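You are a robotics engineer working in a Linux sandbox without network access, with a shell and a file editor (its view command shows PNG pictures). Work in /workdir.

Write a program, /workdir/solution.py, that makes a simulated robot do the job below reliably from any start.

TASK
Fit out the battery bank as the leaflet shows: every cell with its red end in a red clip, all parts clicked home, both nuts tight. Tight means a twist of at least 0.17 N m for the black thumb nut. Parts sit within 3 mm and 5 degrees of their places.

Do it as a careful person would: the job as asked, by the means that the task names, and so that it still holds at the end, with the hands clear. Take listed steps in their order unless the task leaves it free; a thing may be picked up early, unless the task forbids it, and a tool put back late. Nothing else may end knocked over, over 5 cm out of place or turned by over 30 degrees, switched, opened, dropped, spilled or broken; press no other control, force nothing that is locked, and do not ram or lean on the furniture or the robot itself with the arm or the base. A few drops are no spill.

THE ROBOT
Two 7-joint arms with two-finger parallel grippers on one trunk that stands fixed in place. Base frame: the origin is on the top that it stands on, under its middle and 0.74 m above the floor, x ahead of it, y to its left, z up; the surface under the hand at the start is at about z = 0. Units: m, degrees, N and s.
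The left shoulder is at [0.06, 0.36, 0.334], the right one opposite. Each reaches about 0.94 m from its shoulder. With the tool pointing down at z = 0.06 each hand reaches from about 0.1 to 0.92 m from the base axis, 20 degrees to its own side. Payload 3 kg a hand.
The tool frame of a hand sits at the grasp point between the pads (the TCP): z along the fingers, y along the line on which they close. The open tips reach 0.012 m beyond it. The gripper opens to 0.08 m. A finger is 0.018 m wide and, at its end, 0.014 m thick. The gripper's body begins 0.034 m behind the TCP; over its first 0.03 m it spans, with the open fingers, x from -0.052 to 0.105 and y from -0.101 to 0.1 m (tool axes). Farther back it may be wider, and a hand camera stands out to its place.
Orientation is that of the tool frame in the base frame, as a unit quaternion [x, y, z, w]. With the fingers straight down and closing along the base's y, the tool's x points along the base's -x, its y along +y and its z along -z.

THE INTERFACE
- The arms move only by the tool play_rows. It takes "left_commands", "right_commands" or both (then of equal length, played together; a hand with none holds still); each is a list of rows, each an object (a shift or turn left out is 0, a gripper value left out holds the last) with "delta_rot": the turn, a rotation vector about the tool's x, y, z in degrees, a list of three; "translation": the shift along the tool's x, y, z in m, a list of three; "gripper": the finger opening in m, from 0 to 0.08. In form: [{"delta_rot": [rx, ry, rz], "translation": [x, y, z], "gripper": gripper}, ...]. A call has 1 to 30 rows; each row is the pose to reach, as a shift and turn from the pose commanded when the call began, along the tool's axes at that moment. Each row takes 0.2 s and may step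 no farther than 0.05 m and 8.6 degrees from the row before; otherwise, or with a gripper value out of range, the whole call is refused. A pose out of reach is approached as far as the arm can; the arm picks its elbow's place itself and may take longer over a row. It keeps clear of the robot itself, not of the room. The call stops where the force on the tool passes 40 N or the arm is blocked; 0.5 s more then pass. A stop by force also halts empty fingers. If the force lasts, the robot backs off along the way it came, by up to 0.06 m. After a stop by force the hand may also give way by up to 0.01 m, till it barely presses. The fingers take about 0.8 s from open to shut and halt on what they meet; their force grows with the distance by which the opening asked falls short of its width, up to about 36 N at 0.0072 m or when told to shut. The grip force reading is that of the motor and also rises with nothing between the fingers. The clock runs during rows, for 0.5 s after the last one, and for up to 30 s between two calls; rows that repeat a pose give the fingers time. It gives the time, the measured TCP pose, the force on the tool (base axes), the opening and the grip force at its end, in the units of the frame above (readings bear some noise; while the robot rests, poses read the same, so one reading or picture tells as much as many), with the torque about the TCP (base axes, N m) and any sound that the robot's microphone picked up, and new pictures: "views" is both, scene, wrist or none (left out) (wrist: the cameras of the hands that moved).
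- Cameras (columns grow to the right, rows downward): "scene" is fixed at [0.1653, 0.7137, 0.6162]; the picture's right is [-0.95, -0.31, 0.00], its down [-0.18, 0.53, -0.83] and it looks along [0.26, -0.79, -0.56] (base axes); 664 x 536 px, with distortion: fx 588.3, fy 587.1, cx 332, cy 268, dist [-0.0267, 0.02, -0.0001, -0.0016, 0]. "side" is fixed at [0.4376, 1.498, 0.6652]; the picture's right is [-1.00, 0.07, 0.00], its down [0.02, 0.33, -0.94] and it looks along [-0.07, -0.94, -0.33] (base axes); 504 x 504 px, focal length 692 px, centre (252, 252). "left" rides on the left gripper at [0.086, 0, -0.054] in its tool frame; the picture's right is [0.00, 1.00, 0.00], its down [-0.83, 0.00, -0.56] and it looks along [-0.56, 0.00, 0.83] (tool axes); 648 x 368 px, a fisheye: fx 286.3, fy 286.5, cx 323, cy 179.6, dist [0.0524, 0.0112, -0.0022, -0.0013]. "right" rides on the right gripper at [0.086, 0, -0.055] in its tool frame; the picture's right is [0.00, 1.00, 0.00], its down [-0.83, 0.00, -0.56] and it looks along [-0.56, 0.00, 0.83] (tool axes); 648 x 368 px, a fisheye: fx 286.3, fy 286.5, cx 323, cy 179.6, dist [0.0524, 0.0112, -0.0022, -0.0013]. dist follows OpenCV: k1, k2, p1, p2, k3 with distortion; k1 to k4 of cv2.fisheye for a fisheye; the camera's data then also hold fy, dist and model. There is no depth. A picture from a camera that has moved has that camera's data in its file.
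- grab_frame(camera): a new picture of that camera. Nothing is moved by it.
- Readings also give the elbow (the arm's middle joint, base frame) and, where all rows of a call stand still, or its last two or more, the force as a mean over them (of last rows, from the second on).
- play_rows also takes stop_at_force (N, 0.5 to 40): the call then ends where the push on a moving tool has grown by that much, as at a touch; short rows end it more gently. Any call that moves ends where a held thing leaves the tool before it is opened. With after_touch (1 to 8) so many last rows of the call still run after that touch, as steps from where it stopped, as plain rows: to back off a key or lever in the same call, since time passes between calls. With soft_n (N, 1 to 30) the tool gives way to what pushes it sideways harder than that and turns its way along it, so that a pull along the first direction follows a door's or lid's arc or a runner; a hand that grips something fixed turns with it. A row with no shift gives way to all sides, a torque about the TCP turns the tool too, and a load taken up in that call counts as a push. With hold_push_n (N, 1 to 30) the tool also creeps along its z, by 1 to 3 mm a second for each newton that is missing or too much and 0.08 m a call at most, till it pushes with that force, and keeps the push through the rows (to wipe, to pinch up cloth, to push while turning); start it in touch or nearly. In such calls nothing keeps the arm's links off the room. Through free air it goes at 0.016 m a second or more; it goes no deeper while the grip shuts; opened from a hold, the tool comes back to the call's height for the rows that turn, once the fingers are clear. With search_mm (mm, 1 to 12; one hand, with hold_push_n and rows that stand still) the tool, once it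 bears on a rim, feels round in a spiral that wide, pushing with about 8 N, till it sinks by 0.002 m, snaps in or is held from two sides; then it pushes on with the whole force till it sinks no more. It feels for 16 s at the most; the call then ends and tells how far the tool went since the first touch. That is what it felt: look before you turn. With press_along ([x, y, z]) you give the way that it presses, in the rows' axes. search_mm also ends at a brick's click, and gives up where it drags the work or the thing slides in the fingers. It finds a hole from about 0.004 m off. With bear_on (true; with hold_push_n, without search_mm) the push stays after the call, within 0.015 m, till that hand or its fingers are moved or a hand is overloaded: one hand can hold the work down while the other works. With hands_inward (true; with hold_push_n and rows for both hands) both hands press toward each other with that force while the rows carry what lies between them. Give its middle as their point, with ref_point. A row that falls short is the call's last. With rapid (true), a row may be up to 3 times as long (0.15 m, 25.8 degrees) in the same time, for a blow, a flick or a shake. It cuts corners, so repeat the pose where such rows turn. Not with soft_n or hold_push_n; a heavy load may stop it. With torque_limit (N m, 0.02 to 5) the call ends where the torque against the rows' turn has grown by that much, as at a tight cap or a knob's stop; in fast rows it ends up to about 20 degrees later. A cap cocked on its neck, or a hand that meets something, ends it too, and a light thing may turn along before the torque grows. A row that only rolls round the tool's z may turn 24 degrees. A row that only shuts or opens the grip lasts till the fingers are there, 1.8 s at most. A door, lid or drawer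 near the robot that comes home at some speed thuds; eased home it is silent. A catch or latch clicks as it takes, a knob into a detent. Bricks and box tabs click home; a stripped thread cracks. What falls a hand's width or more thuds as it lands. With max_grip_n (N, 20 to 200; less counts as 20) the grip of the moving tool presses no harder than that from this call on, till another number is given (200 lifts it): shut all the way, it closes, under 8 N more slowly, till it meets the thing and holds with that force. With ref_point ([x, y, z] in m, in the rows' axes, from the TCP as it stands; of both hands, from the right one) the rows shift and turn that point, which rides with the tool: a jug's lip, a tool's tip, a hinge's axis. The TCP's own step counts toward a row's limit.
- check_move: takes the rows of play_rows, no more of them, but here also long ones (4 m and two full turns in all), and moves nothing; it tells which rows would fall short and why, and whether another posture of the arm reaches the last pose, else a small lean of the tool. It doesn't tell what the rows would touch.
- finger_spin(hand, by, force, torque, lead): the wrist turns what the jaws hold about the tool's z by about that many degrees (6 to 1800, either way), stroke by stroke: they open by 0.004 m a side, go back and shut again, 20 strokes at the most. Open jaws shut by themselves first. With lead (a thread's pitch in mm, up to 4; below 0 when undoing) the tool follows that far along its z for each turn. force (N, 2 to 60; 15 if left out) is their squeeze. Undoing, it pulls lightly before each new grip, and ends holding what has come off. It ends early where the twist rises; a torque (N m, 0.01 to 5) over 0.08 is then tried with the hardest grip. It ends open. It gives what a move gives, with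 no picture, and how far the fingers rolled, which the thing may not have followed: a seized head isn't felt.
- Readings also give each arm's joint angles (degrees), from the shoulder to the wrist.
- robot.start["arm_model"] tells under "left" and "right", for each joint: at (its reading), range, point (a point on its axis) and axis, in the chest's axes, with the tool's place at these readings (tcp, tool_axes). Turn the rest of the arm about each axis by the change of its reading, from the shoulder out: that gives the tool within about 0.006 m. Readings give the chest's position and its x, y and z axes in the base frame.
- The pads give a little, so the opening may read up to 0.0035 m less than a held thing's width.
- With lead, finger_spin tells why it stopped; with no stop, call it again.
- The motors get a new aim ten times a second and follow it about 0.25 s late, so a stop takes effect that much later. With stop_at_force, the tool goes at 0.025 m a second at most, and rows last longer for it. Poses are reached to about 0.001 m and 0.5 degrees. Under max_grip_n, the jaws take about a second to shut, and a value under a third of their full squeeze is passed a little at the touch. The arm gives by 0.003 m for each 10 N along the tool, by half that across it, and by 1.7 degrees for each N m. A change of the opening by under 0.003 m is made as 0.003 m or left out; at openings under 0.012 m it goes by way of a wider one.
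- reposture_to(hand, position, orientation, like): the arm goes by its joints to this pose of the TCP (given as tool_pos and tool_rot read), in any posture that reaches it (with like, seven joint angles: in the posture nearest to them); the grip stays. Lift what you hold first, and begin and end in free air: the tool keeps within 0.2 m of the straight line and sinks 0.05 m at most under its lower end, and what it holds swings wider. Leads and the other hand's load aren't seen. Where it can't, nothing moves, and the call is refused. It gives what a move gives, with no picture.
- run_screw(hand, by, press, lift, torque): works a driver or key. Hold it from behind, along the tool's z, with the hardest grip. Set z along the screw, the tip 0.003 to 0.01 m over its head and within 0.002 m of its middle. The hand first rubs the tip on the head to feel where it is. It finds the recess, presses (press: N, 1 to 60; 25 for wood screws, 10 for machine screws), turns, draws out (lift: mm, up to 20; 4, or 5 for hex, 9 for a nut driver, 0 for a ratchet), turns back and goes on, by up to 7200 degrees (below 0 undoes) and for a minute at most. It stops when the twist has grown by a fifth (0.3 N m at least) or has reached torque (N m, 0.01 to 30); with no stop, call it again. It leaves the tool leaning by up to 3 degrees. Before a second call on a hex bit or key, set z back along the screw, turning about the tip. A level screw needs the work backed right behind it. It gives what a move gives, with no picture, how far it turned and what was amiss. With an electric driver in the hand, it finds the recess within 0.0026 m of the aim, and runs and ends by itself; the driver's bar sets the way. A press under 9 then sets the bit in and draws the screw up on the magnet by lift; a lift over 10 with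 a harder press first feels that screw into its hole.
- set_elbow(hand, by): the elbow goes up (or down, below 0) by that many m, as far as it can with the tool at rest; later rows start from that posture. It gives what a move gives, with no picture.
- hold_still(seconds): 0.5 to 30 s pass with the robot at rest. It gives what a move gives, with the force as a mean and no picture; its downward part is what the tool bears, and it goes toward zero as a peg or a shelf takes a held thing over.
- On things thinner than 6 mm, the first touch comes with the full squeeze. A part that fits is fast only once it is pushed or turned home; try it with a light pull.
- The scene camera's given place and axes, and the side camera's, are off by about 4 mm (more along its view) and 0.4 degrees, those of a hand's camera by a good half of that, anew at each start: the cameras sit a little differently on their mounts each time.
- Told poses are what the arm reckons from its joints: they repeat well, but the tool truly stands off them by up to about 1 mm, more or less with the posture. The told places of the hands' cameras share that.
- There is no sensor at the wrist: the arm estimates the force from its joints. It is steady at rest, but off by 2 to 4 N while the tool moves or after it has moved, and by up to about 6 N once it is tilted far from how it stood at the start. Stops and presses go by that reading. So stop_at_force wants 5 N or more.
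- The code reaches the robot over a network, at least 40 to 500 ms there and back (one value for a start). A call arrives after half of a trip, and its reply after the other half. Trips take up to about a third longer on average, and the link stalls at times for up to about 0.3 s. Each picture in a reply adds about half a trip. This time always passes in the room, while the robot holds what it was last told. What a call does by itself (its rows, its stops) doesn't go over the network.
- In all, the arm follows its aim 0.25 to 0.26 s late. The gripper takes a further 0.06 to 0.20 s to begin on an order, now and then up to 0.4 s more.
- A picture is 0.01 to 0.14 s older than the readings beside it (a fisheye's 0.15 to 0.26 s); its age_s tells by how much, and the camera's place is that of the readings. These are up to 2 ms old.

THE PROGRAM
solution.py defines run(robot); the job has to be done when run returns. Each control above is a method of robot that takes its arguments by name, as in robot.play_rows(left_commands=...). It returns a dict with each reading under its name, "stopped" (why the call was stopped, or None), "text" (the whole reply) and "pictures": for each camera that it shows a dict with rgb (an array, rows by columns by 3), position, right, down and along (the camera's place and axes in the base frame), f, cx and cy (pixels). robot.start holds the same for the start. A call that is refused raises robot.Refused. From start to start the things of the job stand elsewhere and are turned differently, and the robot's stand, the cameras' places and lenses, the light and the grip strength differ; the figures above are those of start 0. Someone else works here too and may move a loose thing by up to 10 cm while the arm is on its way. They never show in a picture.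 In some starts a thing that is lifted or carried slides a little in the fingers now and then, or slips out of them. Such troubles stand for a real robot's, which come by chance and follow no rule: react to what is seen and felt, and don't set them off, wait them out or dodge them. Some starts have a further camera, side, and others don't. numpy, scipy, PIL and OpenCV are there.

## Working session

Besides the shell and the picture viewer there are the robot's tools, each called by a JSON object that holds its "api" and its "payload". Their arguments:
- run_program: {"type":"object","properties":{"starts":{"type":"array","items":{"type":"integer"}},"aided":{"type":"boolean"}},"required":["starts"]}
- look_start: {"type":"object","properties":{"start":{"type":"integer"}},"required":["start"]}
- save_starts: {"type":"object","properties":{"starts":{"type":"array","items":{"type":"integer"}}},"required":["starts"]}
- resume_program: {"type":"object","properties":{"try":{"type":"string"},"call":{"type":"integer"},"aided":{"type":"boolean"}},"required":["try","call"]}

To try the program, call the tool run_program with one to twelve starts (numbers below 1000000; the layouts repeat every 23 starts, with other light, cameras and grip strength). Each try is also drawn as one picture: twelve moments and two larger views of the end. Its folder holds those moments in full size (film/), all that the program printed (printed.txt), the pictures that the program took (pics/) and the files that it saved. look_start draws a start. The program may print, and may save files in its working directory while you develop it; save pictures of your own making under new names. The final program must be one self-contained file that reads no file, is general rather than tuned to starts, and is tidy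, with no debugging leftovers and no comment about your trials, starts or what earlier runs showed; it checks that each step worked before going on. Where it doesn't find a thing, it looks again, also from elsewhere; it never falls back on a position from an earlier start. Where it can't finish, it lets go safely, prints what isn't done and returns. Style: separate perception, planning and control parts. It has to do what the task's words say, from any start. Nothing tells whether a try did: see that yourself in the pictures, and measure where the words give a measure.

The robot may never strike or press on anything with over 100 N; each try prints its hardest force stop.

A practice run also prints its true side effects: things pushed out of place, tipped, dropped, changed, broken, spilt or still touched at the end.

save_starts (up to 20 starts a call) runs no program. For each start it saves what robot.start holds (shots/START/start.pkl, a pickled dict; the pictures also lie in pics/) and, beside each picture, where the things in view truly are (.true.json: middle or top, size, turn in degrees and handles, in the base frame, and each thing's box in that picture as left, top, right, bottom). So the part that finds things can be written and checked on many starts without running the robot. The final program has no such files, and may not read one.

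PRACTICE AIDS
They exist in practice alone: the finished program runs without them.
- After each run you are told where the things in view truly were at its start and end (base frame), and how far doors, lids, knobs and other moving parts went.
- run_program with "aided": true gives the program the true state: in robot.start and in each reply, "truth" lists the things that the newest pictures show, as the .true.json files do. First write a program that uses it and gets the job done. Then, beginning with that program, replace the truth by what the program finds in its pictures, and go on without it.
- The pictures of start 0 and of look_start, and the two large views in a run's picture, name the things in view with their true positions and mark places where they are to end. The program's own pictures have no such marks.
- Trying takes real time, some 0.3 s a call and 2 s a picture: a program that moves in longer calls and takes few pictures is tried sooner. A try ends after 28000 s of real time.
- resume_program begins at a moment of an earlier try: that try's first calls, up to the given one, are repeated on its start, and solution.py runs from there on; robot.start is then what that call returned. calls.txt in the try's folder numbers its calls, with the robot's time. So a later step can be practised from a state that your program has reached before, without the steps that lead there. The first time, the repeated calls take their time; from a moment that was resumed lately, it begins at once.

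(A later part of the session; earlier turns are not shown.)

```bash
cd /workdir; cat src/56_handling.py src/58_fitting.py src/60_job.py
```

```text
# ======================================================================================
# Control: taking, passing on and setting down parts
# ======================================================================================

# Speeds of the tool (m/s): near things, and where it may touch them.
NEAR, CREEP = 0.06, 0.009
# The push (N) that tells of a touch, and the opening below which shut fingers hold nothing.
TOUCH, EMPTY = 7, 0.0006


class Handler:
    """Carries out holds on one kind of part."""

    def __init__(self, crew, kind, place):
        self.crew, self.bench, self.kind, self.place = crew, crew.bench, kind, place
        self.barred, self.doubted = set(), []
        self.target = reachable_pose(crew.models, self.bench.obstacles(), kind, place)

    def planner(self, *without):
        joints = {hand: arm.joints for hand, arm in self.crew.arms.items()}
        return Planner(self.crew.models, self.bench.obstacles(*without), joints, self.kind, self.target, self.barred)

    @contextlib.contextmanager
    def trying(self, hold):
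        """A hold that gives trouble is not planned again."""
        try:
            yield self.crew.arms[hold.hand]
        except Trouble:
            self.barred.add(hold.family)
            raise

    def come_to(self, hold, posture, alone=True):
        with self.trying(hold) as arm:
            if alone:
                self.crew.park(self.crew.other(arm))
            if not arm.part and abs(arm.width - hold.opening) > 0.0015:
                arm.grip(hold.opening)
            self.crew.travel(arm, posture)
        return arm

    def last_look(self, arm, thing):
        """Where a thing is as this arm reckons, from just before it; one found again where it was missed is trusted."""
        view = self.crew.look(arm)
        if all(np.linalg.norm(thing.spot - spot) > 0.003 for spot in self.doubted) and not shows(view, thing):
            self.doubted.append(thing.spot)
            raise Missing(f"the {thing.kind.name} is no longer where it was")
        return fit_shifted(view, thing.kind.shape, thing.pose, np.array([0.0015, 0.0015, 0.0006]))[0]

    def close_on(self, hold, pose):
        """Goes in round a part at this pose and shuts the fingers; backs out again if that fails."""
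        tool = pose @ hold.grasp
        with self.trying(hold) as arm:
            arm.line((moved(tool, hold.way * 0.8), NEAR), (moved(tool, hold.way * 0.1), NEAR), (tool, 2 * CREEP), stop_at_force=TOUCH + 1)
            short = (inv(tool) @ arm.pose)[:3, 3]
            if np.linalg.norm(short) < 0.002:
                arm.grip(0.0)
                if arm.grips(hold.width):
                    arm.part, arm.hold = self.kind, Hold(arm.hand, hold.grasp @ shift(short[0], 0, short[2]), hold.width)
                    return arm
                arm.grip(hold.opening)
            arm.line((moved(tool, hold.way), NEAR))
            raise Missing(f"the {arm.hand} hand got no hold of the {self.kind.name}")

    def let_go(self, arm, hold):
        """Opens the fingers and backs away by the way of the hold."""
        arm.grip(hold.opening)
        arm.part = arm.hold = None
        first = hold.way * 0.33 if abs(arm.pose[2, 1]) < 0.1 else -arm.pose[:3, 2] * 0.014
        arm.line((moved(arm.pose, first), NEAR / 2), (moved(arm.pose, hold.way), NEAR))

    def feel_hold(self, arm):
        if not arm.grips(arm.hold.width):
            raise Trouble(f"the {self.kind.name} has slipped out of the {arm.hand} hand")

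    def check_hold(self, arm):
        """Looks how the part lies in the hand now; returns the picture."""
        self.feel_hold(arm)
        view = self.crew.look(arm)
        pose, _ = fit_held(self.kind, view, arm.pose, arm.hold.grasp, self.crew.random)
        arm.hold = Hold(arm.hand, inv(pose) @ arm.pose, arm.hold.width)
        return view

    def pick(self, thing, hold):
        arm = self.come_to(hold, hold.path[0])
        pose = self.last_look(arm, thing)
        self.bench.forget(thing.spot, self.kind.radius + 0.015)
        self.close_on(hold, pose)
        self.bench.loose.remove(thing)
        arm.line((moved(arm.pose, hold.way * 0.25), NEAR / 2), (moved(arm.pose, hold.way), NEAR))

    def pass_on(self, giving, taking):
        """Hands the part over, unless it turns out to have slid so far that the holds no longer fit."""
        giver = self.come_to(giving, giving.path[-1])
        self.check_hold(giver)
        taking = self.planner().taking_anew(giver.hold, taking, giver.part_pose)
        if not taking:
            return
        taker = self.come_to(taking, taking.path[0], alone=False)
        self.feel_hold(giver)
        pose, _ = fit_shifted(self.crew.look(taker), self.kind.shape, giver.part_pose, np.full(3, 0.0012))
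        try:
            self.close_on(taking, pose)
        except Trouble:
            self.barred.add(bearing_of(inv(giver.hold.grasp) @ taking.grasp))
            raise
        self.let_go(giver, giving)

    def set_down(self, arm):
        """Lowers what a hand holds till it touches an open part of the bench, and leaves it there."""
        hold = rest_for(self.planner(), arm.hold, self.bench.board, self.crew.random)
        if not hold:
            raise Trouble(f"there is no room to put the {self.kind.name} down")
        self.come_to(hold, hold.path[0])
        arm.line((hold.tool, 2 * CREEP), stop_at_force=TOUCH)
        self.bench.forget(arm.pose[:3, 3], 0.08)
        self.bench.loose.append(Thing(self.kind, arm.part_pose))
        self.let_go(arm, hold)

    def touch(self, thing, hold):
        """Sets a fingertip on top of a thing."""
        arm = self.come_to(hold, hold.path[0])
        tool = moved(hold.tool, (self.last_look(arm, thing) - thing.pose)[:3, 3])
        with self.trying(hold):
            arm.line((moved(tool, hold.way * 0.5), NEAR), (moved(tool, EZ * 0.005), NEAR / 2), stop_at_force=TOUCH)
            if not arm.stopped:
                arm.line((moved(tool, -EZ * 0.006), CREEP), stop_at_force=TOUCH - 1)
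            if "force" not in arm.stopped or np.linalg.norm((arm.pose - tool)[:3, 3]) > 0.006:
                arm.line((moved(tool, hold.way), NEAR))
                raise Trouble(f"the {arm.hand} hand did not come to rest on the {thing.kind.name}")
        return arm

    def drag(self, thing, hold, stroke):
        """Draws a part over the bench under a fingertip, in pieces that each start gently."""
        arm = self.touch(thing, hold)
        start, along, length = arm.pose, unit(stroke), np.linalg.norm(stroke)
        pressed, went = moved(start, -EZ * 0.002), 0.0
        for _ in range(6):
            ramp = [(min(went + way, length), speed) for way, speed in ((0.002, 0.004), (0.008, 0.008), (0.08, 0.02))]
            arm.line((moved(pressed, along * went), CREEP), *[(moved(pressed, along * way), speed) for way, speed in ramp],
                     stop_at_force=25)
            went = (arm.pose - start)[:3, 3] @ along
            if went > length - 0.004 or (arm.stopped and "force" not in arm.stopped):
                break
        arm.line((moved(start, along * went + EZ * 0.006), NEAR / 2), (moved(start, along * went + hold.way), NEAR))
        self.bench.forget(thing.spot + along * went / 2, abs(went) / 2 + thing.kind.radius + 0.015)
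        thing.pose = moved(thing.pose, along * went)


# ======================================================================================
# Control: putting parts in their places
# ======================================================================================

# How far above its place a part first meets its clips, its studs or its socket (m).
LEAD_IN = {CELL: 0.012, COVER: 0.018, NUT: 0.015}
PIN_LENGTH = 0.010
FIRM_PUSH = 24
# The nuts' thread, the twist that they are given (N m) and the turn that runs one down (degrees).
PITCH, TIGHT, RUN_DOWN = 0.001, 0.25, 2150


class Fitter(Handler):
    """Sees one step of the leaflet through."""

    def __init__(self, crew, finder, kind, place):
        super().__init__(crew, kind, place)
        self.finder = finder
        # Whether the part was left at its place, whether it was felt to go home, and how far it was screwed down.
        self.entered, self.home, self.turned = False, False, 0

    def holder(self):
        return next((arm for arm in self.crew.arms.values() if arm.part), None)

    def fetch(self):
        """Finds the part and picks it up, after carrying or drawing it into the open if need be."""
        for _ in range(12):
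            thing = self.finder.find(self.kind)
            planner = self.planner(thing)
            picks = planner.picks(thing.pose)
            holds, _ = planner.plan(picks)
            if holds:
                return self.pick(thing, holds[0])
            if not any(map(planner.reached_seats, HANDS)):
                break
            thing.awkward = True
            if any(other.kind is self.kind and other.credence > 0.5 and not other.awkward for other in self.bench.loose):
                continue
            hold = next(filter(planner.reaches, picks), None)
            drag = not hold and drag_of(planner, thing, self.crew.random)
            if hold:
                self.pick(thing, hold)
                self.set_down(self.holder())
            elif drag:
                self.drag(thing, *drag)
                thing.awkward = False
            else:
                break
        self.barred.clear()
        raise Trouble(f"no way was found to bring the {self.kind.name} to its place")

    def deliver(self):
        """Brings the part from the hand that holds it to its place."""
        first = self.holder().hold
        for _ in range(7):
            holds, meeting = self.planner().plan([self.holder().hold], self.holder().hold is not first)
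            if not holds:
                break
            if meeting:
                self.pass_on(*meeting)
            elif self.seat(holds[-1]):
                return
        self.set_down(self.holder())
        raise Trouble(f"the {self.kind.name} could not be brought to its place as it was held")

    def seat(self, hold):
        """Puts the part in its place, unless it turns out to have slid so far that the hold no longer fits."""
        arm = self.come_to(hold, hold.path[0])
        place = hold.tool @ inv(hold.grasp)
        for attempt in range(3):
            view = self.check_hold(arm)
            tool = place @ arm.hold.grasp
            distance, angle = gap(tool, hold.tool)
            if distance > 0.003 or angle > 5:
                return False
            if self.kind in SOCKETS:
                hiding = [b for thing in self.bench.seated + [Thing(self.kind, arm.part_pose)] for b in thing.boxes()]
                tool = moved(tool, socket_shift(view, SOCKETS[self.kind][1], self.place, hiding))
            self.entered = True
            self.home = self.enter(arm, tool, hold.way, feel=attempt > 0)
            if self.home:
                self.let_go(arm, hold)
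                return True
            arm.line((moved(arm.pose, EZ * 0.008), NEAR / 2), (moved(tool, hold.way), NEAR))
            self.feel_hold(arm)
            self.entered = False
        raise Trouble(f"the {self.kind.name} did not find its way in")

    def press(self, arm, depth, push):
        """Goes down by this much and some more, till the push is felt."""
        arm.line((moved(arm.pose, -EZ * (depth + 0.004 + push / STIFFNESS)), CREEP), stop_at_force=push)
        self.feel_hold(arm)

    def enter(self, arm, tool, way, feel):
        """Lowers the part into its clips, over its studs or into its socket; tells whether it went home."""
        lead = LEAD_IN.get(self.kind, PIN_LENGTH)
        clicks = self.kind not in (COVER, NUT)

        def height():
            return (arm.pose - tool)[2, 3]

        arm.sounds = ""
        if arm.line((moved(tool, way * 0.85), NEAR), (moved(tool, EZ * (lead + 0.003)), NEAR), stop_at_force=TOUCH + 1):
            return False
        if feel and self.kind is not CELL:
            self.press(arm, height(), TOUCH - 1)
            arm.feel_for_hole(0.003, 12)
            if not arm.stopped:
                return False
        if not clicks:
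            self.press(arm, height(), TOUCH + 1)
            return height() < (0.002 if self.kind is COVER else lead - 0.004)
        self.press(arm, height(), FIRM_PUSH)
        if not arm.sounds and height() < lead - 0.004:
            self.press(arm, height(), FIRM_PUSH + 8)
        return "snap" in arm.sounds and height() < 0.003

    @contextlib.contextmanager
    def holding_in_place(self, hold, height):
        """Grasps the part where it was left, about this high over its place, and lets go of it afterwards."""
        if not hold:
            self.barred.clear()
            raise Trouble(f"no hand gets at the {self.kind.name} in its place")
        self.come_to(hold, hold.path[0])
        arm = self.close_on(hold, moved(self.place, EZ * height))
        try:
            with self.trying(hold):
                yield arm
        finally:
            self.let_go(arm, hold)

    def push_home(self):
        """Gives a part that was left in its clips or its socket another firm push."""
        planner = self.planner()
        seats = [seat for hand in HANDS for seat in planner.reached_seats(hand)]
        with self.holding_in_place(min(seats, key=lambda seat: seat.cost, default=None), 0.002) as arm:
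            arm.sounds = ""
            self.press(arm, 0.012, TOUCH if self.kind is COVER else FIRM_PUSH + 8)
            self.home |= "snap" in arm.sounds

    def screw_down(self):
        """Turns the nut, stroke by stroke, till the wrist feels the twist that makes it tight."""
        planner = self.planner()
        hold = turning_hold(planner)
        with self.holding_in_place(hold, 0) as arm:
            arm.grip(hold.opening)
            for _ in range(80):
                start, length = stroke_from(planner.spaces[arm.hand], arm.joints, hand_boxes(hold.opening))
                tool = aimed(hold.tool[:3, 3], -EZ, arm.pose[:3, 1]) @ turn(EZ, start)
                if length < SHORT_STROKE or arm.line((tool, NEAR), pace=8):
                    raise Trouble(f"the {arm.hand} arm has no room to turn the nut")
                self.turned += arm.spin(length, TIGHT, PITCH)
                if "torque asked for" in arm.stopped:
                    return
                if "force" in arm.stopped or "room" in arm.stopped:
                    raise Trouble(f"the {arm.hand} hand was stopped in turning the nut")
                if "nothing" in arm.stopped:
                    raise Missing("the nut is not on its stud")
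                if self.turned > 2.5 * RUN_DOWN:
                    break
        raise Impasse("the nut turns without getting tight")

    def is_seen(self, height=0.0):
        """Checks by eye that the part is in its place, or this high over it."""
        pose = moved(self.place, EZ * height)
        spot = apply(pose, self.kind.middle)
        views = [self.crew.look(min(self.crew.arms.values(), key=lambda arm: np.linalg.norm(arm.pose[:3, 3] - spot)))]
        while not shows_in_place(views[-1], self.kind, pose):
            more = self.finder.look_at(spot, 0.13, 55, views) if len(views) < 3 else []
            if not more:
                thing = self.bench.identify(self.kind.colour, spot, views, True)
                return bool(thing) and thing.kind is self.kind and is_in_place(self.kind, thing.pose, pose)
            views += more
        return True

    def finish(self):
        """Sees to it that a part which was left at its place is tight or clicked home."""
        if self.kind is NUT:
            self.screw_down()
            if not (self.is_seen() or self.turned > 0.8 * RUN_DOWN):
                raise Trouble("the nut binds before it is down")
        elif not (self.home and self.is_seen()):
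            self.push_home()
            if not (self.home or self.is_seen()):
                raise Missing(f"the {self.kind.name} is not seen in its place")
        self.bench.add_seated(Thing(self.kind, self.place))

    def recover(self, trouble):
        """After trouble: lifts the hands off the work, and looks for what has fallen out of them or is missing."""
        for arm in self.crew.arms.values():
            if arm.pose[2, 3] < 0.075:
                arm.line((moved(arm.pose, EZ * 0.03), NEAR / 2), stop_at_force=15)
        arm, lost_at = self.holder(), None
        if arm:
            arm.grip(0.0)
            if arm.width < EMPTY:
                arm.part = arm.hold = None
                lost_at = None if self.entered else arm.pose[:3, 3]
            else:
                self.entered = False
        elif self.entered and isinstance(trouble, Missing):
            if not self.is_seen(PITCH * max(RUN_DOWN - self.turned, 0) / 360 * (self.kind is NUT)):
                self.entered, self.home, self.turned, lost_at = False, False, 0, self.place[:3, 3]
        if lost_at is not None:
            self.bench.forget(lost_at, np.inf)
            self.finder.look_round(lost_at * [1, 1, 0])

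    def see_through(self):
        """Tries till the part is in its place; a part that is held amiss, or gave trouble twice, is picked up anew."""
        mishaps, trouble = 0, None
        for _ in range(12):
            try:
                if trouble:
                    self.recover(trouble)
                arm = self.holder()
                if arm and (mishaps > 1 or not arm.grips(arm.hold.width)):
                    self.set_down(arm)
                if not (self.entered or self.holder()):
                    mishaps = 0
                    self.fetch()
                if not self.entered:
                    self.deliver()
                return self.finish()
            except (Trouble, ArithmeticError, LookupError, ValueError) as error:
                print(f"Trying again: {error}.")
                mishaps, trouble = mishaps + 1, error
        if self.holder():
            with contextlib.suppress(Trouble):
                self.set_down(self.holder())
        raise Impasse(f"the {self.kind.name} could not be put in its place")


# ======================================================================================
# The job
# ======================================================================================

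def run(robot):
    crew = Crew(robot)
    finder = Finder(crew)
    done = 0
    try:
        finder.take_bearings()
        for kind, place in STEPS:
            Fitter(crew, finder, kind, crew.bench.board @ frame(np.array(place) * MM)).see_through()
            done += 1
        print("All parts are in their places and both nuts are tight.")
    except (Trouble, Impasse) as reason:
        print(f"Stopped: {reason}. Not done: " + ", ".join(kind.name for kind, _ in STEPS[done:]) + ".")
    for arm in crew.arms.values():
        with contextlib.suppress(Trouble):
            crew.park(arm)
```

```bash
cd /workdir; cat src/10_geometry.py src/22_parts.py src/40_kinematics.py src/49_viewpoints.py
```

```text
# ======================================================================================
# Geometry
# ======================================================================================

MM = 0.001
EX, EY, EZ = np.eye(3)


def unit(v):
    v = np.asarray(v, float)
    return v / (np.linalg.norm(v, axis=-1, keepdims=True) + 1e-12)


def frame(position=(0, 0, 0), rotation=None):
    """A rigid transform as a 4 x 4 matrix."""
    T = np.eye(4)
    T[:3, 3] = position
    if rotation is not None:
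        T[:3, :3] = rotation
    return T


def shift(x=0.0, y=0.0, z=0.0):
    return frame((x, y, z))


def turn(axis, degrees):
    return twist(np.r_[0, 0, 0, unit(axis) * np.radians(degrees)])


def twist(v):
    """The transform of a shift v[:3] and a rotation vector v[3:]."""
    return frame(v[:3], cv2.Rodrigues(np.asarray(v[3:6], float))[0])


def untwist(T):
    return np.r_[T[:3, 3], Rotation.from_matrix(T[:3, :3]).as_rotvec()]


def inv(T):
    return frame(-T[:3, 3] @ T[:3, :3], T[:3, :3].T)


def apply(T, points):
    return np.asarray(points, float) @ T[:3, :3].T + T[:3, 3]


def moved(T, offset):
    """T shifted along the axes of the frame that it is given in."""
    return frame(T[:3, 3] + offset, T[:3, :3])


def aimed(position, z, y):
    """The frame with the z axis given and its y axis as near to y as can be."""
    z = unit(z)
    x = unit(np.cross(y, z))
    return frame(position, np.c_[x, np.cross(z, x), z])


def gap(A, B):
    """The distance (m) and the angle (degrees) between two frames."""
    d = untwist(inv(A) @ B)
    return np.linalg.norm(d[:3]), np.degrees(np.linalg.norm(d[3:]))
# ======================================================================================
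# The things of the job (mm). A part's frame is upright when the part is in its place; the
# board's frame lies on the bench under the middle of the six cells, with the fuses toward -x.
# ======================================================================================

class Kind:
    """A kind of part: its shape, its colour and the turns that leave it the same.

    Each pinch is a closing axis with the middle and size of the box whose two faces the pads may touch;
    a makeshift pinch serves only to pick the part up from a tight place.
    The sketch is a few plain solids about the part's middle that stand for it in a first search.
    """

    def __init__(self, name, solids, colour, pinches=None, twins=(np.eye(4),), sketch=None, makeshift=()):
        self.name, self.colour, self.twins, self.makeshift = name, colour, np.array(twins), makeshift
        self.shape = Shape(solids)
        bodies = [s for s in solids if s.tag == "body"]
        self.pinches = pinches or [(axis, s.middle / MM, s.size / MM) for s in bodies for axis in (0, 1)]
        self.middle = (np.min([s.low for s in bodies], 0) + np.max([s.high for s in bodies], 0)) / 2
        self.sketch = sketch or [block((0, 0, 0), bodies[0].size / MM)]
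        self.size = np.ptp(np.concatenate([s.corners for s in self.sketch]), axis=0)
        self.radius = np.linalg.norm(self.shape.corners - self.middle, axis=1).max()
        self.pinned = any(s.tag == "pin" for s in solids)
        self.colours = {colour} | {s.colour for s in solids if s.tag == "body" and s.colour}


def turns_about(axis, count):
    return [turn(axis, 360 * k / count) for k in range(count)]


def pins(*rows):
    return [block((x, y, -5), (a, b, 10), "pin", colour="metal") for x, y, a, b in rows]


def prints(height, *rows, colour="other"):
    return [block((x, y, height), (a, b, 0.1), "print", colour=colour) for x, y, a, b in rows]


def socket(size, *holes):
    return Shape([block((0, 0, -6), (*size, 12), "socket"), *prints(0, *holes)], spacing=1)


def fuse(colour):
    return Kind(colour + " fuse", [block((0, 0, 11), (29, 9, 22), rounding=0.5),
                                   *pins((-8.5, 0, 8.3, 1.5), (8.5, 0, 8.3, 1.5))],
                colour, twins=turns_about(EZ, 2), makeshift=[(2, (0, 0, 6), (14, 1.5, 32))])


def relay(colour):
    return Kind(colour + " relay", [block((0, 0, 13), (28, 28, 26), rounding=0.5),
                                    *pins((4, -8, 6.4, 1.4), (4, 8, 6.4, 1.4), (-8, 0, 1.4, 6.4)),
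                                    *prints(26, (-8.5, 0, 5.3, 23))],
                colour)


CELL = Kind("cell", [rod((0, 7.75, 0), 21.2, 54, 1, rounding=0.9), rod((0, -27, 0), 21.2, 15.5, 1, rounding=0.9, colour="red")],
            "teal", [(0, (0, 0, 0), (21.2, 66, 2)), (1, (0, 0, 0), (13, 69.5, 13))], turns_about(EY, 24),
            [rod((0, 7.75, 0), 21.2, 54, 1, sides=8), rod((0, -27, 0), 21.2, 15.5, 1, sides=8, colour="red")])
COVER = Kind("cover", [block((0, 0, 12.5), (12.6, 59.5, 19), rounding=1.8), block((0, 0, 1.5), (104, 212, 3), "clear")],
             "orange", [(0, (0, 0, 12.5), (12.6, 18, 19)), (1, (0, 0, 12.5), (12.6, 59.5, 19))], turns_about(EZ, 2))
NUT = Kind("nut", [rod((0, 0, 10.2), 23.6, 10.4), rod((0, 0, 2.5), 11, 5, tag="hub"),
                   rod((0, 0, 15.4), 9.9, 0.1, tag="print", colour="other")],
           "black", [(0, (0, 0, 10.2), (23.6, 2, 10.4)), (2, (0, 0, 7.7), (11, 11, 15.4))], turns_about(EZ, 12),
           [rod((0, 0, 0), 23.6, 10.4, sides=8)])
METER = Kind("volt meter", [block((0, 0, 9), (26, 48, 18), rounding=0.8), *pins((4, -11, 4, 12), (-4, 11, 4, 4)),
                            *prints(18, (2.9, 0, 14.2, 40.4), colour="white")], "white")
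CHARGER = Kind("charging module", [block((0, 0, 10), (26, 40, 20), rounding=0.8), *pins((4, 9, 4, 12), (-4, -9, 4, 4)),
                                   *prints(20, (3.9, -9.3, 7.8, 14.8), (3.9, 9.3, 7.8, 14.8))], "green")
LINK = Kind("isolator link", [block((0, 0, 6), (30, 16, 12), rounding=1), block((0, 0, 21), (26, 12, 18), rounding=3),
                              *pins((-8, 0, 4, 4), (8, 0, 4, 4))],
            "red", twins=turns_about(EZ, 2), sketch=[block((0, 0, 0), (28, 14, 29.5))],
            makeshift=[(2, (0, 0, 10), (14, 4, 40))])

SOCKET_TOP = 26.5
FUSE_SOCKET = socket((37.5, 18), (-8.5, 0, 11.5, 5.2), (8.5, 0, 11.5, 5.2))
RELAY_SOCKET = socket((34, 34), (4, -8, 10, 5), (4, 8, 10, 5), (-8, 0, 5, 10))
# Plug-in parts in the leaflet's order, each with its socket's middle and shape.
SOCKETS = {relay("black"): ((32, -137.8), RELAY_SOCKET), relay("purple"): ((32, -186.6), RELAY_SOCKET),
           METER: ((-26, -162), socket((30, 54), (4, -11, 7.5, 16), (-4, 11, 7.7, 7.7))),
           CHARGER: ((-86, -162), socket((30, 46), (4, 9, 7.5, 15.5), (-4, -9, 7.5, 7.5))),
           fuse("yellow"): ((-86, 80), FUSE_SOCKET), fuse("green"): ((-86, 50), FUSE_SOCKET),
           fuse("orange"): ((-86, 20), FUSE_SOCKET), fuse("blue"): ((-86, -10), FUSE_SOCKET),
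           LINK: ((-86, -64), socket((37.5, 24), (-8, 0, 7.5, 7.5), (8, 0, 7.5, 7.5)))}
CELL_PLACES = [(x, y) for y in (-40, 40) for x in (-36, 0, 36)]
STUDS = [(0, -94), (0, 94)]
# All steps in the leaflet's order: kind and place.
STEPS = ([(CELL, (x, y, 29)) for x, y in CELL_PLACES] + [(COVER, (0, 0, 48))]
         + [(NUT, (x, y, 51)) for x, y in STUDS] + [(kind, (x, y, SOCKET_TOP)) for kind, ((x, y), _) in SOCKETS.items()])

BOARD_TOP = 15.0
BOARD = Shape([block((-30, -53.5, BOARD_TOP / 2), (188, 330, BOARD_TOP), "plate")]
              + [block((x, y, SOCKET_TOP - 6), shape.solids[0].size / MM, "socket") for (x, y), shape in SOCKETS.values()]
              + [block((0, y + side * 24.5, 25), (101, 6, 19), "clip") for y in (-40, 40) for side in (-1, 1)]
              + [block((0, y + side * 37.5, 28), (82, 4, 24), "clip") for y in (-40, 40) for side in (-1, 1)]
              + [rod((x, y, 32), 13, 32, tag="post", sides=12) for x, y in STUDS]
              + [rod((x, y, 57), 6, 18, tag="post", sides=12) for x, y in STUDS], spacing=4)
# The white marks between the clips: x, y, and whether the mark is a plus.
MARKS = [(x, y, plus) for x in (-36, 0, 36) for y, plus in ((51, False), (29, True), (-29, False), (-51, True))]

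# The fittings beside the board, and the zones round it that the arms stay out of.
FITTINGS = Shape([block((14.5, 192.5, 3.5), (241, 95, 7), "rack"), block((17.5, -318.5, 8.5), (255, 133, 17), "stand")]
                 + [block((14.5, 193 + side * 24, 13), (225, 6, 12), "pegs") for side in (-1, 1)], spacing=4)
WORK_AREA = ((-370, 390), (-582, 345))
TALLEST_PART = 36
KEEP_OUT = [((402, 900), (-900, 1500), (0, 1500)), ((-700, 900), (-900, -590), (0, 1500)),
            ((-108, 188), (297, 1500), (0, 95)), ((230, 410), (355, 1500), (0, 310)), ((-900, -375), (-600, 1500), (-20, 1))]
# The leaflet's frame lies at the middle of its foot, with x toward its back.
LEAFLET_WIDTH, LEAFLET_HEIGHT, LEAFLET_LEAN = 425, 308, 20
# ======================================================================================
# Planning: the arm and its clearance
# ======================================================================================

def spin(axis, angles):
    """Rotation matrices about the x (0) or z (2) axis for an array of angles in degrees."""
    a = np.radians(angles)
    i, j = (axis + 1) % 3, (axis + 2) % 3
    R = np.zeros(np.shape(a) + (3, 3))
    R[..., axis, axis] = 1
    R[..., i, i] = R[..., j, j] = np.cos(a)
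    R[..., j, i] = np.sin(a)
    R[..., i, j] = -R[..., j, i]
    return R


# The posture in which an idle arm waits.
READY = np.array([0.0, -45, 0, 135, 0, 90, 0])


class ArmModel:
    """Kinematics and bulk of one arm. The left arm is the mirror image of the right one."""

    # Per joint: offset, twist and rise (modified Denavit-Hartenberg), sign and zero of the reading.
    JOINTS = ((0, 0, 0, 1, 0), (0, -90, 0, 1, 0), (0, 90, 0.316, 1, 0), (0.0825, 90, 0, -1, 0),
              (-0.0825, -90, 0.384, 1, 0), (0, 90, 0, -1, 180), (0.088, 90, 0, 1, 45))
    TOOL = shift(z=0.207) @ turn(EZ, 135)
    # The sixth joint's reading at which the hand's flange comes too near the forearm.
    WRIST_FOLD = -13
    # Balls that enclose the links: link, x, y, z, radius (mm). Link 0 is the foot.
    BALLS = np.array([
        (0, 6, 0, -287, 65), (0, 5, 0, -242, 66), (0, 6, 0, -217, 64), (0, -70, 0, -290, 72),
        (1, 0, 0, -180, 62), (1, 0, 0, -135, 62), (1, 0, -22, -95, 60), (1, 0, -50, -50, 58),
        (1, 0, -72, 0, 59), (1, 0, -25, 0, 60),
        (2, 0, 0, 25, 60), (2, 0, 0, 72, 59), (2, 0, -50, 50, 58), (2, 0, -95, 22, 60),
        (2, 0, -135, 0, 60), (2, 0, -178, 0, 60),
        (3, 0, 0, -100, 60), (3, 10, 10, -58, 60), (3, 48, 38, -25, 58), (3, 82, 58, 0, 57),
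        (3, 82, 20, 0, 58),
        (4, 0, 0, 20, 58), (4, 0, 0, 58, 57), (4, -35, 25, 38, 58), (4, -72, 58, 10, 60),
        (4, -82, 100, 0, 60),
        (5, 0, 0, -240, 58), (5, 0, 12, -200, 58), (5, 0, 50, -160, 44), (5, 0, 75, -122, 36),
        (5, 0, 87, -85, 34), (5, 0, 88, -48, 40), (5, 0, 82, 0, 50), (5, 0, 40, 0, 52),
        (6, 0, 0, 0, 52), (6, 45, 10, 5, 52), (6, 88, 42, 0, 50), (6, 88, 0, 0, 50),
        (6, 88, -35, 0, 48),
        (7, 0, 0, 75, 48), (7, 45, 45, 85, 34)], float)
    LINK = BALLS[:, 0].astype(int)
    RADIUS = BALLS[:, 4] * MM

    def __init__(self, start, hand):
        model = start["arm_model"][hand]
        self.limits = np.array(model["range"], float)
        self.limits[5, 0] = max(self.limits[5, 0], self.WRIST_FOLD)
        self.shoulder = np.array(start["chest position"]) + model["point"][0]
        self.mirror = np.array([1.0, -1.0 if hand == "left" else 1.0, 1.0])

    def forward(self, joints):
        """Tool frames (n, 4, 4) and ball centres (n, m, 3) for rows of joint angles."""
        joints = np.atleast_2d(joints)
        R = np.tile(np.eye(3), (len(joints), 1, 1))
        p = np.zeros((len(joints), 3))
        links = [(R, p)]
        for i, (offset, lean, rise, sign, zero) in enumerate(self.JOINTS):
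            R = R @ spin(0, lean)
            p = p + R @ np.array([offset, 0, rise])
            R = R @ spin(2, sign * joints[:, i] + zero)
            links.append((R, p))
        balls = np.stack([links[k][1] + links[k][0] @ (ball[1:4] * MM)
                          for k, ball in zip(self.LINK, self.BALLS)], 1)
        tools = np.tile(np.eye(4), (len(joints), 1, 1))
        tools[:, :3, :3] = R @ self.TOOL[:3, :3] * np.outer(self.mirror, self.mirror)
        tools[:, :3, 3] = (p + R @ self.TOOL[:3, 3]) * self.mirror + self.shoulder
        return tools, balls * self.mirror + self.shoulder

    def tool(self, joints):
        return self.forward(joints)[0][0]

    def spare(self, joints):
        """Degrees left to the nearest joint limit."""
        return np.minimum(joints - self.limits[:, 0], self.limits[:, 1] - joints).min(-1)

    def postures(self, tool, step=3.0, spare=3.0):
        """All postures that reach a tool frame, solved in closed form for a range of wrist rolls."""
        mirrored = frame((tool[:3, 3] - self.shoulder) * self.mirror,
                         tool[:3, :3] * np.outer(self.mirror, self.mirror)) @ inv(self.TOOL)
        q7 = np.arange(self.limits[6, 0] + spare, self.limits[6, 1] - spare, step)
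        R = mirrored[:3, :3] @ spin(2, -(q7 + 45))
        wrist = mirrored[:3, 3] - self.JOINTS[6][0] * R[:, :, 0]
        R6 = R @ spin(0, -90)
        upper, lower = complex(-0.0825, -0.316), complex(-0.0825, 0.384)
        cosine = (abs(upper) ** 2 + abs(lower) ** 2 - (wrist ** 2).sum(1)) / (2 * abs(upper * lower))
        q4 = np.degrees(np.angle(lower / upper) % (2 * np.pi) - np.arccos(np.clip(cosine, -1, 1)))
        back = upper * np.exp(1j * np.radians(q4)) - lower
        seen = -np.einsum("nij,ni->nj", R6, wrist)
        sine = seen[:, 2] / (back.real + 1e-12)
        good = np.tile((abs(cosine) < 1) & (abs(sine) < 1), 2)
        q5 = np.degrees(np.arcsin(np.clip(sine, -1, 1)))
        q5 = np.r_[q5, 180 - q5][good]
        q4, q7, back, seen, R6 = (np.concatenate([v, v])[good] for v in (q4, q7, back, seen, R6))
        t6 = np.degrees(np.arctan2(back.imag, back.real * np.cos(np.radians(q5)))
                        - np.arctan2(seen[:, 1], seen[:, 0]))
        R3 = R6 @ spin(2, -t6) @ spin(0, -90) @ spin(2, -q5) @ spin(0, 90) @ spin(2, q4) @ spin(0, -90)
        q1 = np.degrees(np.arctan2(R3[:, 1, 2], R3[:, 0, 2]))
        q2 = np.degrees(np.arccos(np.clip(R3[:, 2, 2], -1, 1)))
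        q3 = np.degrees(np.arctan2(R3[:, 2, 1], -R3[:, 2, 0]))
        joints = np.r_[np.c_[q1, q2, q3, q4, q5, 180 - t6, q7],
                       np.c_[q1 + 180, -q2, q3 + 180, q4, q5, 180 - t6, q7]]
        joints = (joints - self.limits[:, 0]) % 360 + self.limits[:, 0]
        return joints[self.spare(joints) >= spare]

    def follow(self, joints, tools):
        """The joints along a row of tool frames, moving as little as can be; None if they do not get there."""
        path = []
        for tool in tools:
            for _ in range(6):
                frames = self.forward(joints + np.r_[np.zeros((1, 7)), np.eye(7) * 0.01])[0]
                error = untwist(inv(frames[0]) @ tool)
                if np.abs(error).max() < 3e-4:
                    break
                steps = inv(frames[0]) @ frames[1:]
                jacobian = np.c_[steps[:, :3, 3], steps[:, 2, 1], steps[:, 0, 2], steps[:, 1, 0]].T / 0.01
                joints = joints + np.clip(np.linalg.lstsq(jacobian, error, rcond=None)[0], -15, 15)
            else:
                return None
            path.append(joints)


# ======================================================================================
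# Planning: where to look from
# ======================================================================================

def in_sight(target, eyes, boxes, balls, width=0.012):
    """Whether a target is in free sight of each eye, past boxes and balls."""
    shares = np.geomspace(0.12, 0.9, 12)[:, None]
    points = target + (eyes[:, None] - target) * shares
    free = (point_gaps(points, boxes).min(2) > width * shares[:, 0]).all(1)
    if len(balls):
        free &= (np.linalg.norm(points[:, :, None] - balls[:, :3], axis=-1) - balls[:, 3]).min((1, 2)) > width
    return free


def viewpoint(space, mount, load, joints, target, distance, rise, earlier, random):
    """A posture from which a hand camera sees the target, unlike the earlier cameras; with its cost.

    distance (m) and rise (degrees) tell how far off and how high above the target the camera should be.
    """
    count = 500
    bearing = random.uniform(0, 2 * np.pi, count)
    rises = np.radians(np.clip(rise + random.normal(size=count) * 11, 28, 89))
    toward = np.c_[np.cos(bearing) * np.cos(rises), np.sin(bearing) * np.cos(rises), np.sin(rises)]
    stretch = np.exp(np.abs(random.normal(size=count)) * 0.4)
    eyes = target + toward * (distance * stretch)[:, None]
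    askew = random.uniform(-1, 1, (count, 2)) * [11, 24]
    across = unit(np.cross(random.normal(size=(count, 3)), toward))
    cameras = np.tile(np.eye(4), (count, 1, 1))
    cameras[:, :3, :3] = (np.stack([across, np.cross(across, toward), -toward], 2)
                          @ Rotation.from_euler("xy", askew - [3, 0], degrees=True).as_matrix())
    cameras[:, :3, 3] = eyes
    tools = cameras @ inv(mount)
    costs = 5 * np.log(stretch) + ((np.degrees(rises) - rise) / 16) ** 2 + (lean_of(tools) / 60) ** 2
    for camera in earlier:
        apart = np.degrees(np.arccos(np.clip(toward @ unit(camera[:3, 3] - target), -1, 1)))
        rolled = np.degrees(np.arccos(np.clip(cameras[:, :3, 0] @ camera[:3, 0], -1, 1)))
        costs += 5 * np.maximum(1 - apart / (1.5 * (90 - rise) + 5), 0) + np.maximum(1 - rolled / 90, 0)
    usable = (space.hand_room(tools, load) > 0.022) & in_sight(target, eyes, space.boxes, space.balls)
    found = []
    for k in [k for k in np.argsort(costs) if usable[k]]:
        postures = space.model.postures(tools[k], 4, 8)
        postures = postures[postures[:, 3] > 42]
        trouble = 0.45 * effort(joints, postures) + 0.15 * effort(READY, postures)
        found += [(costs[k] + trouble[i], postures[i], k) for i in np.argsort(trouble)[:7:3]]
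        if len(found) > 150:
            break
    for cost, posture, k in sorted(found, key=lambda f: f[0]):
        own = np.c_[space.model.forward(posture)[1][0], space.model.RADIUS][ArmModel.LINK < 6]
        if space.link_room(posture, load)[0] > 0.02 and in_sight(target, eyes[k:k + 1], space.boxes, own)[0]:
            return cost, posture
    return np.inf, None
```

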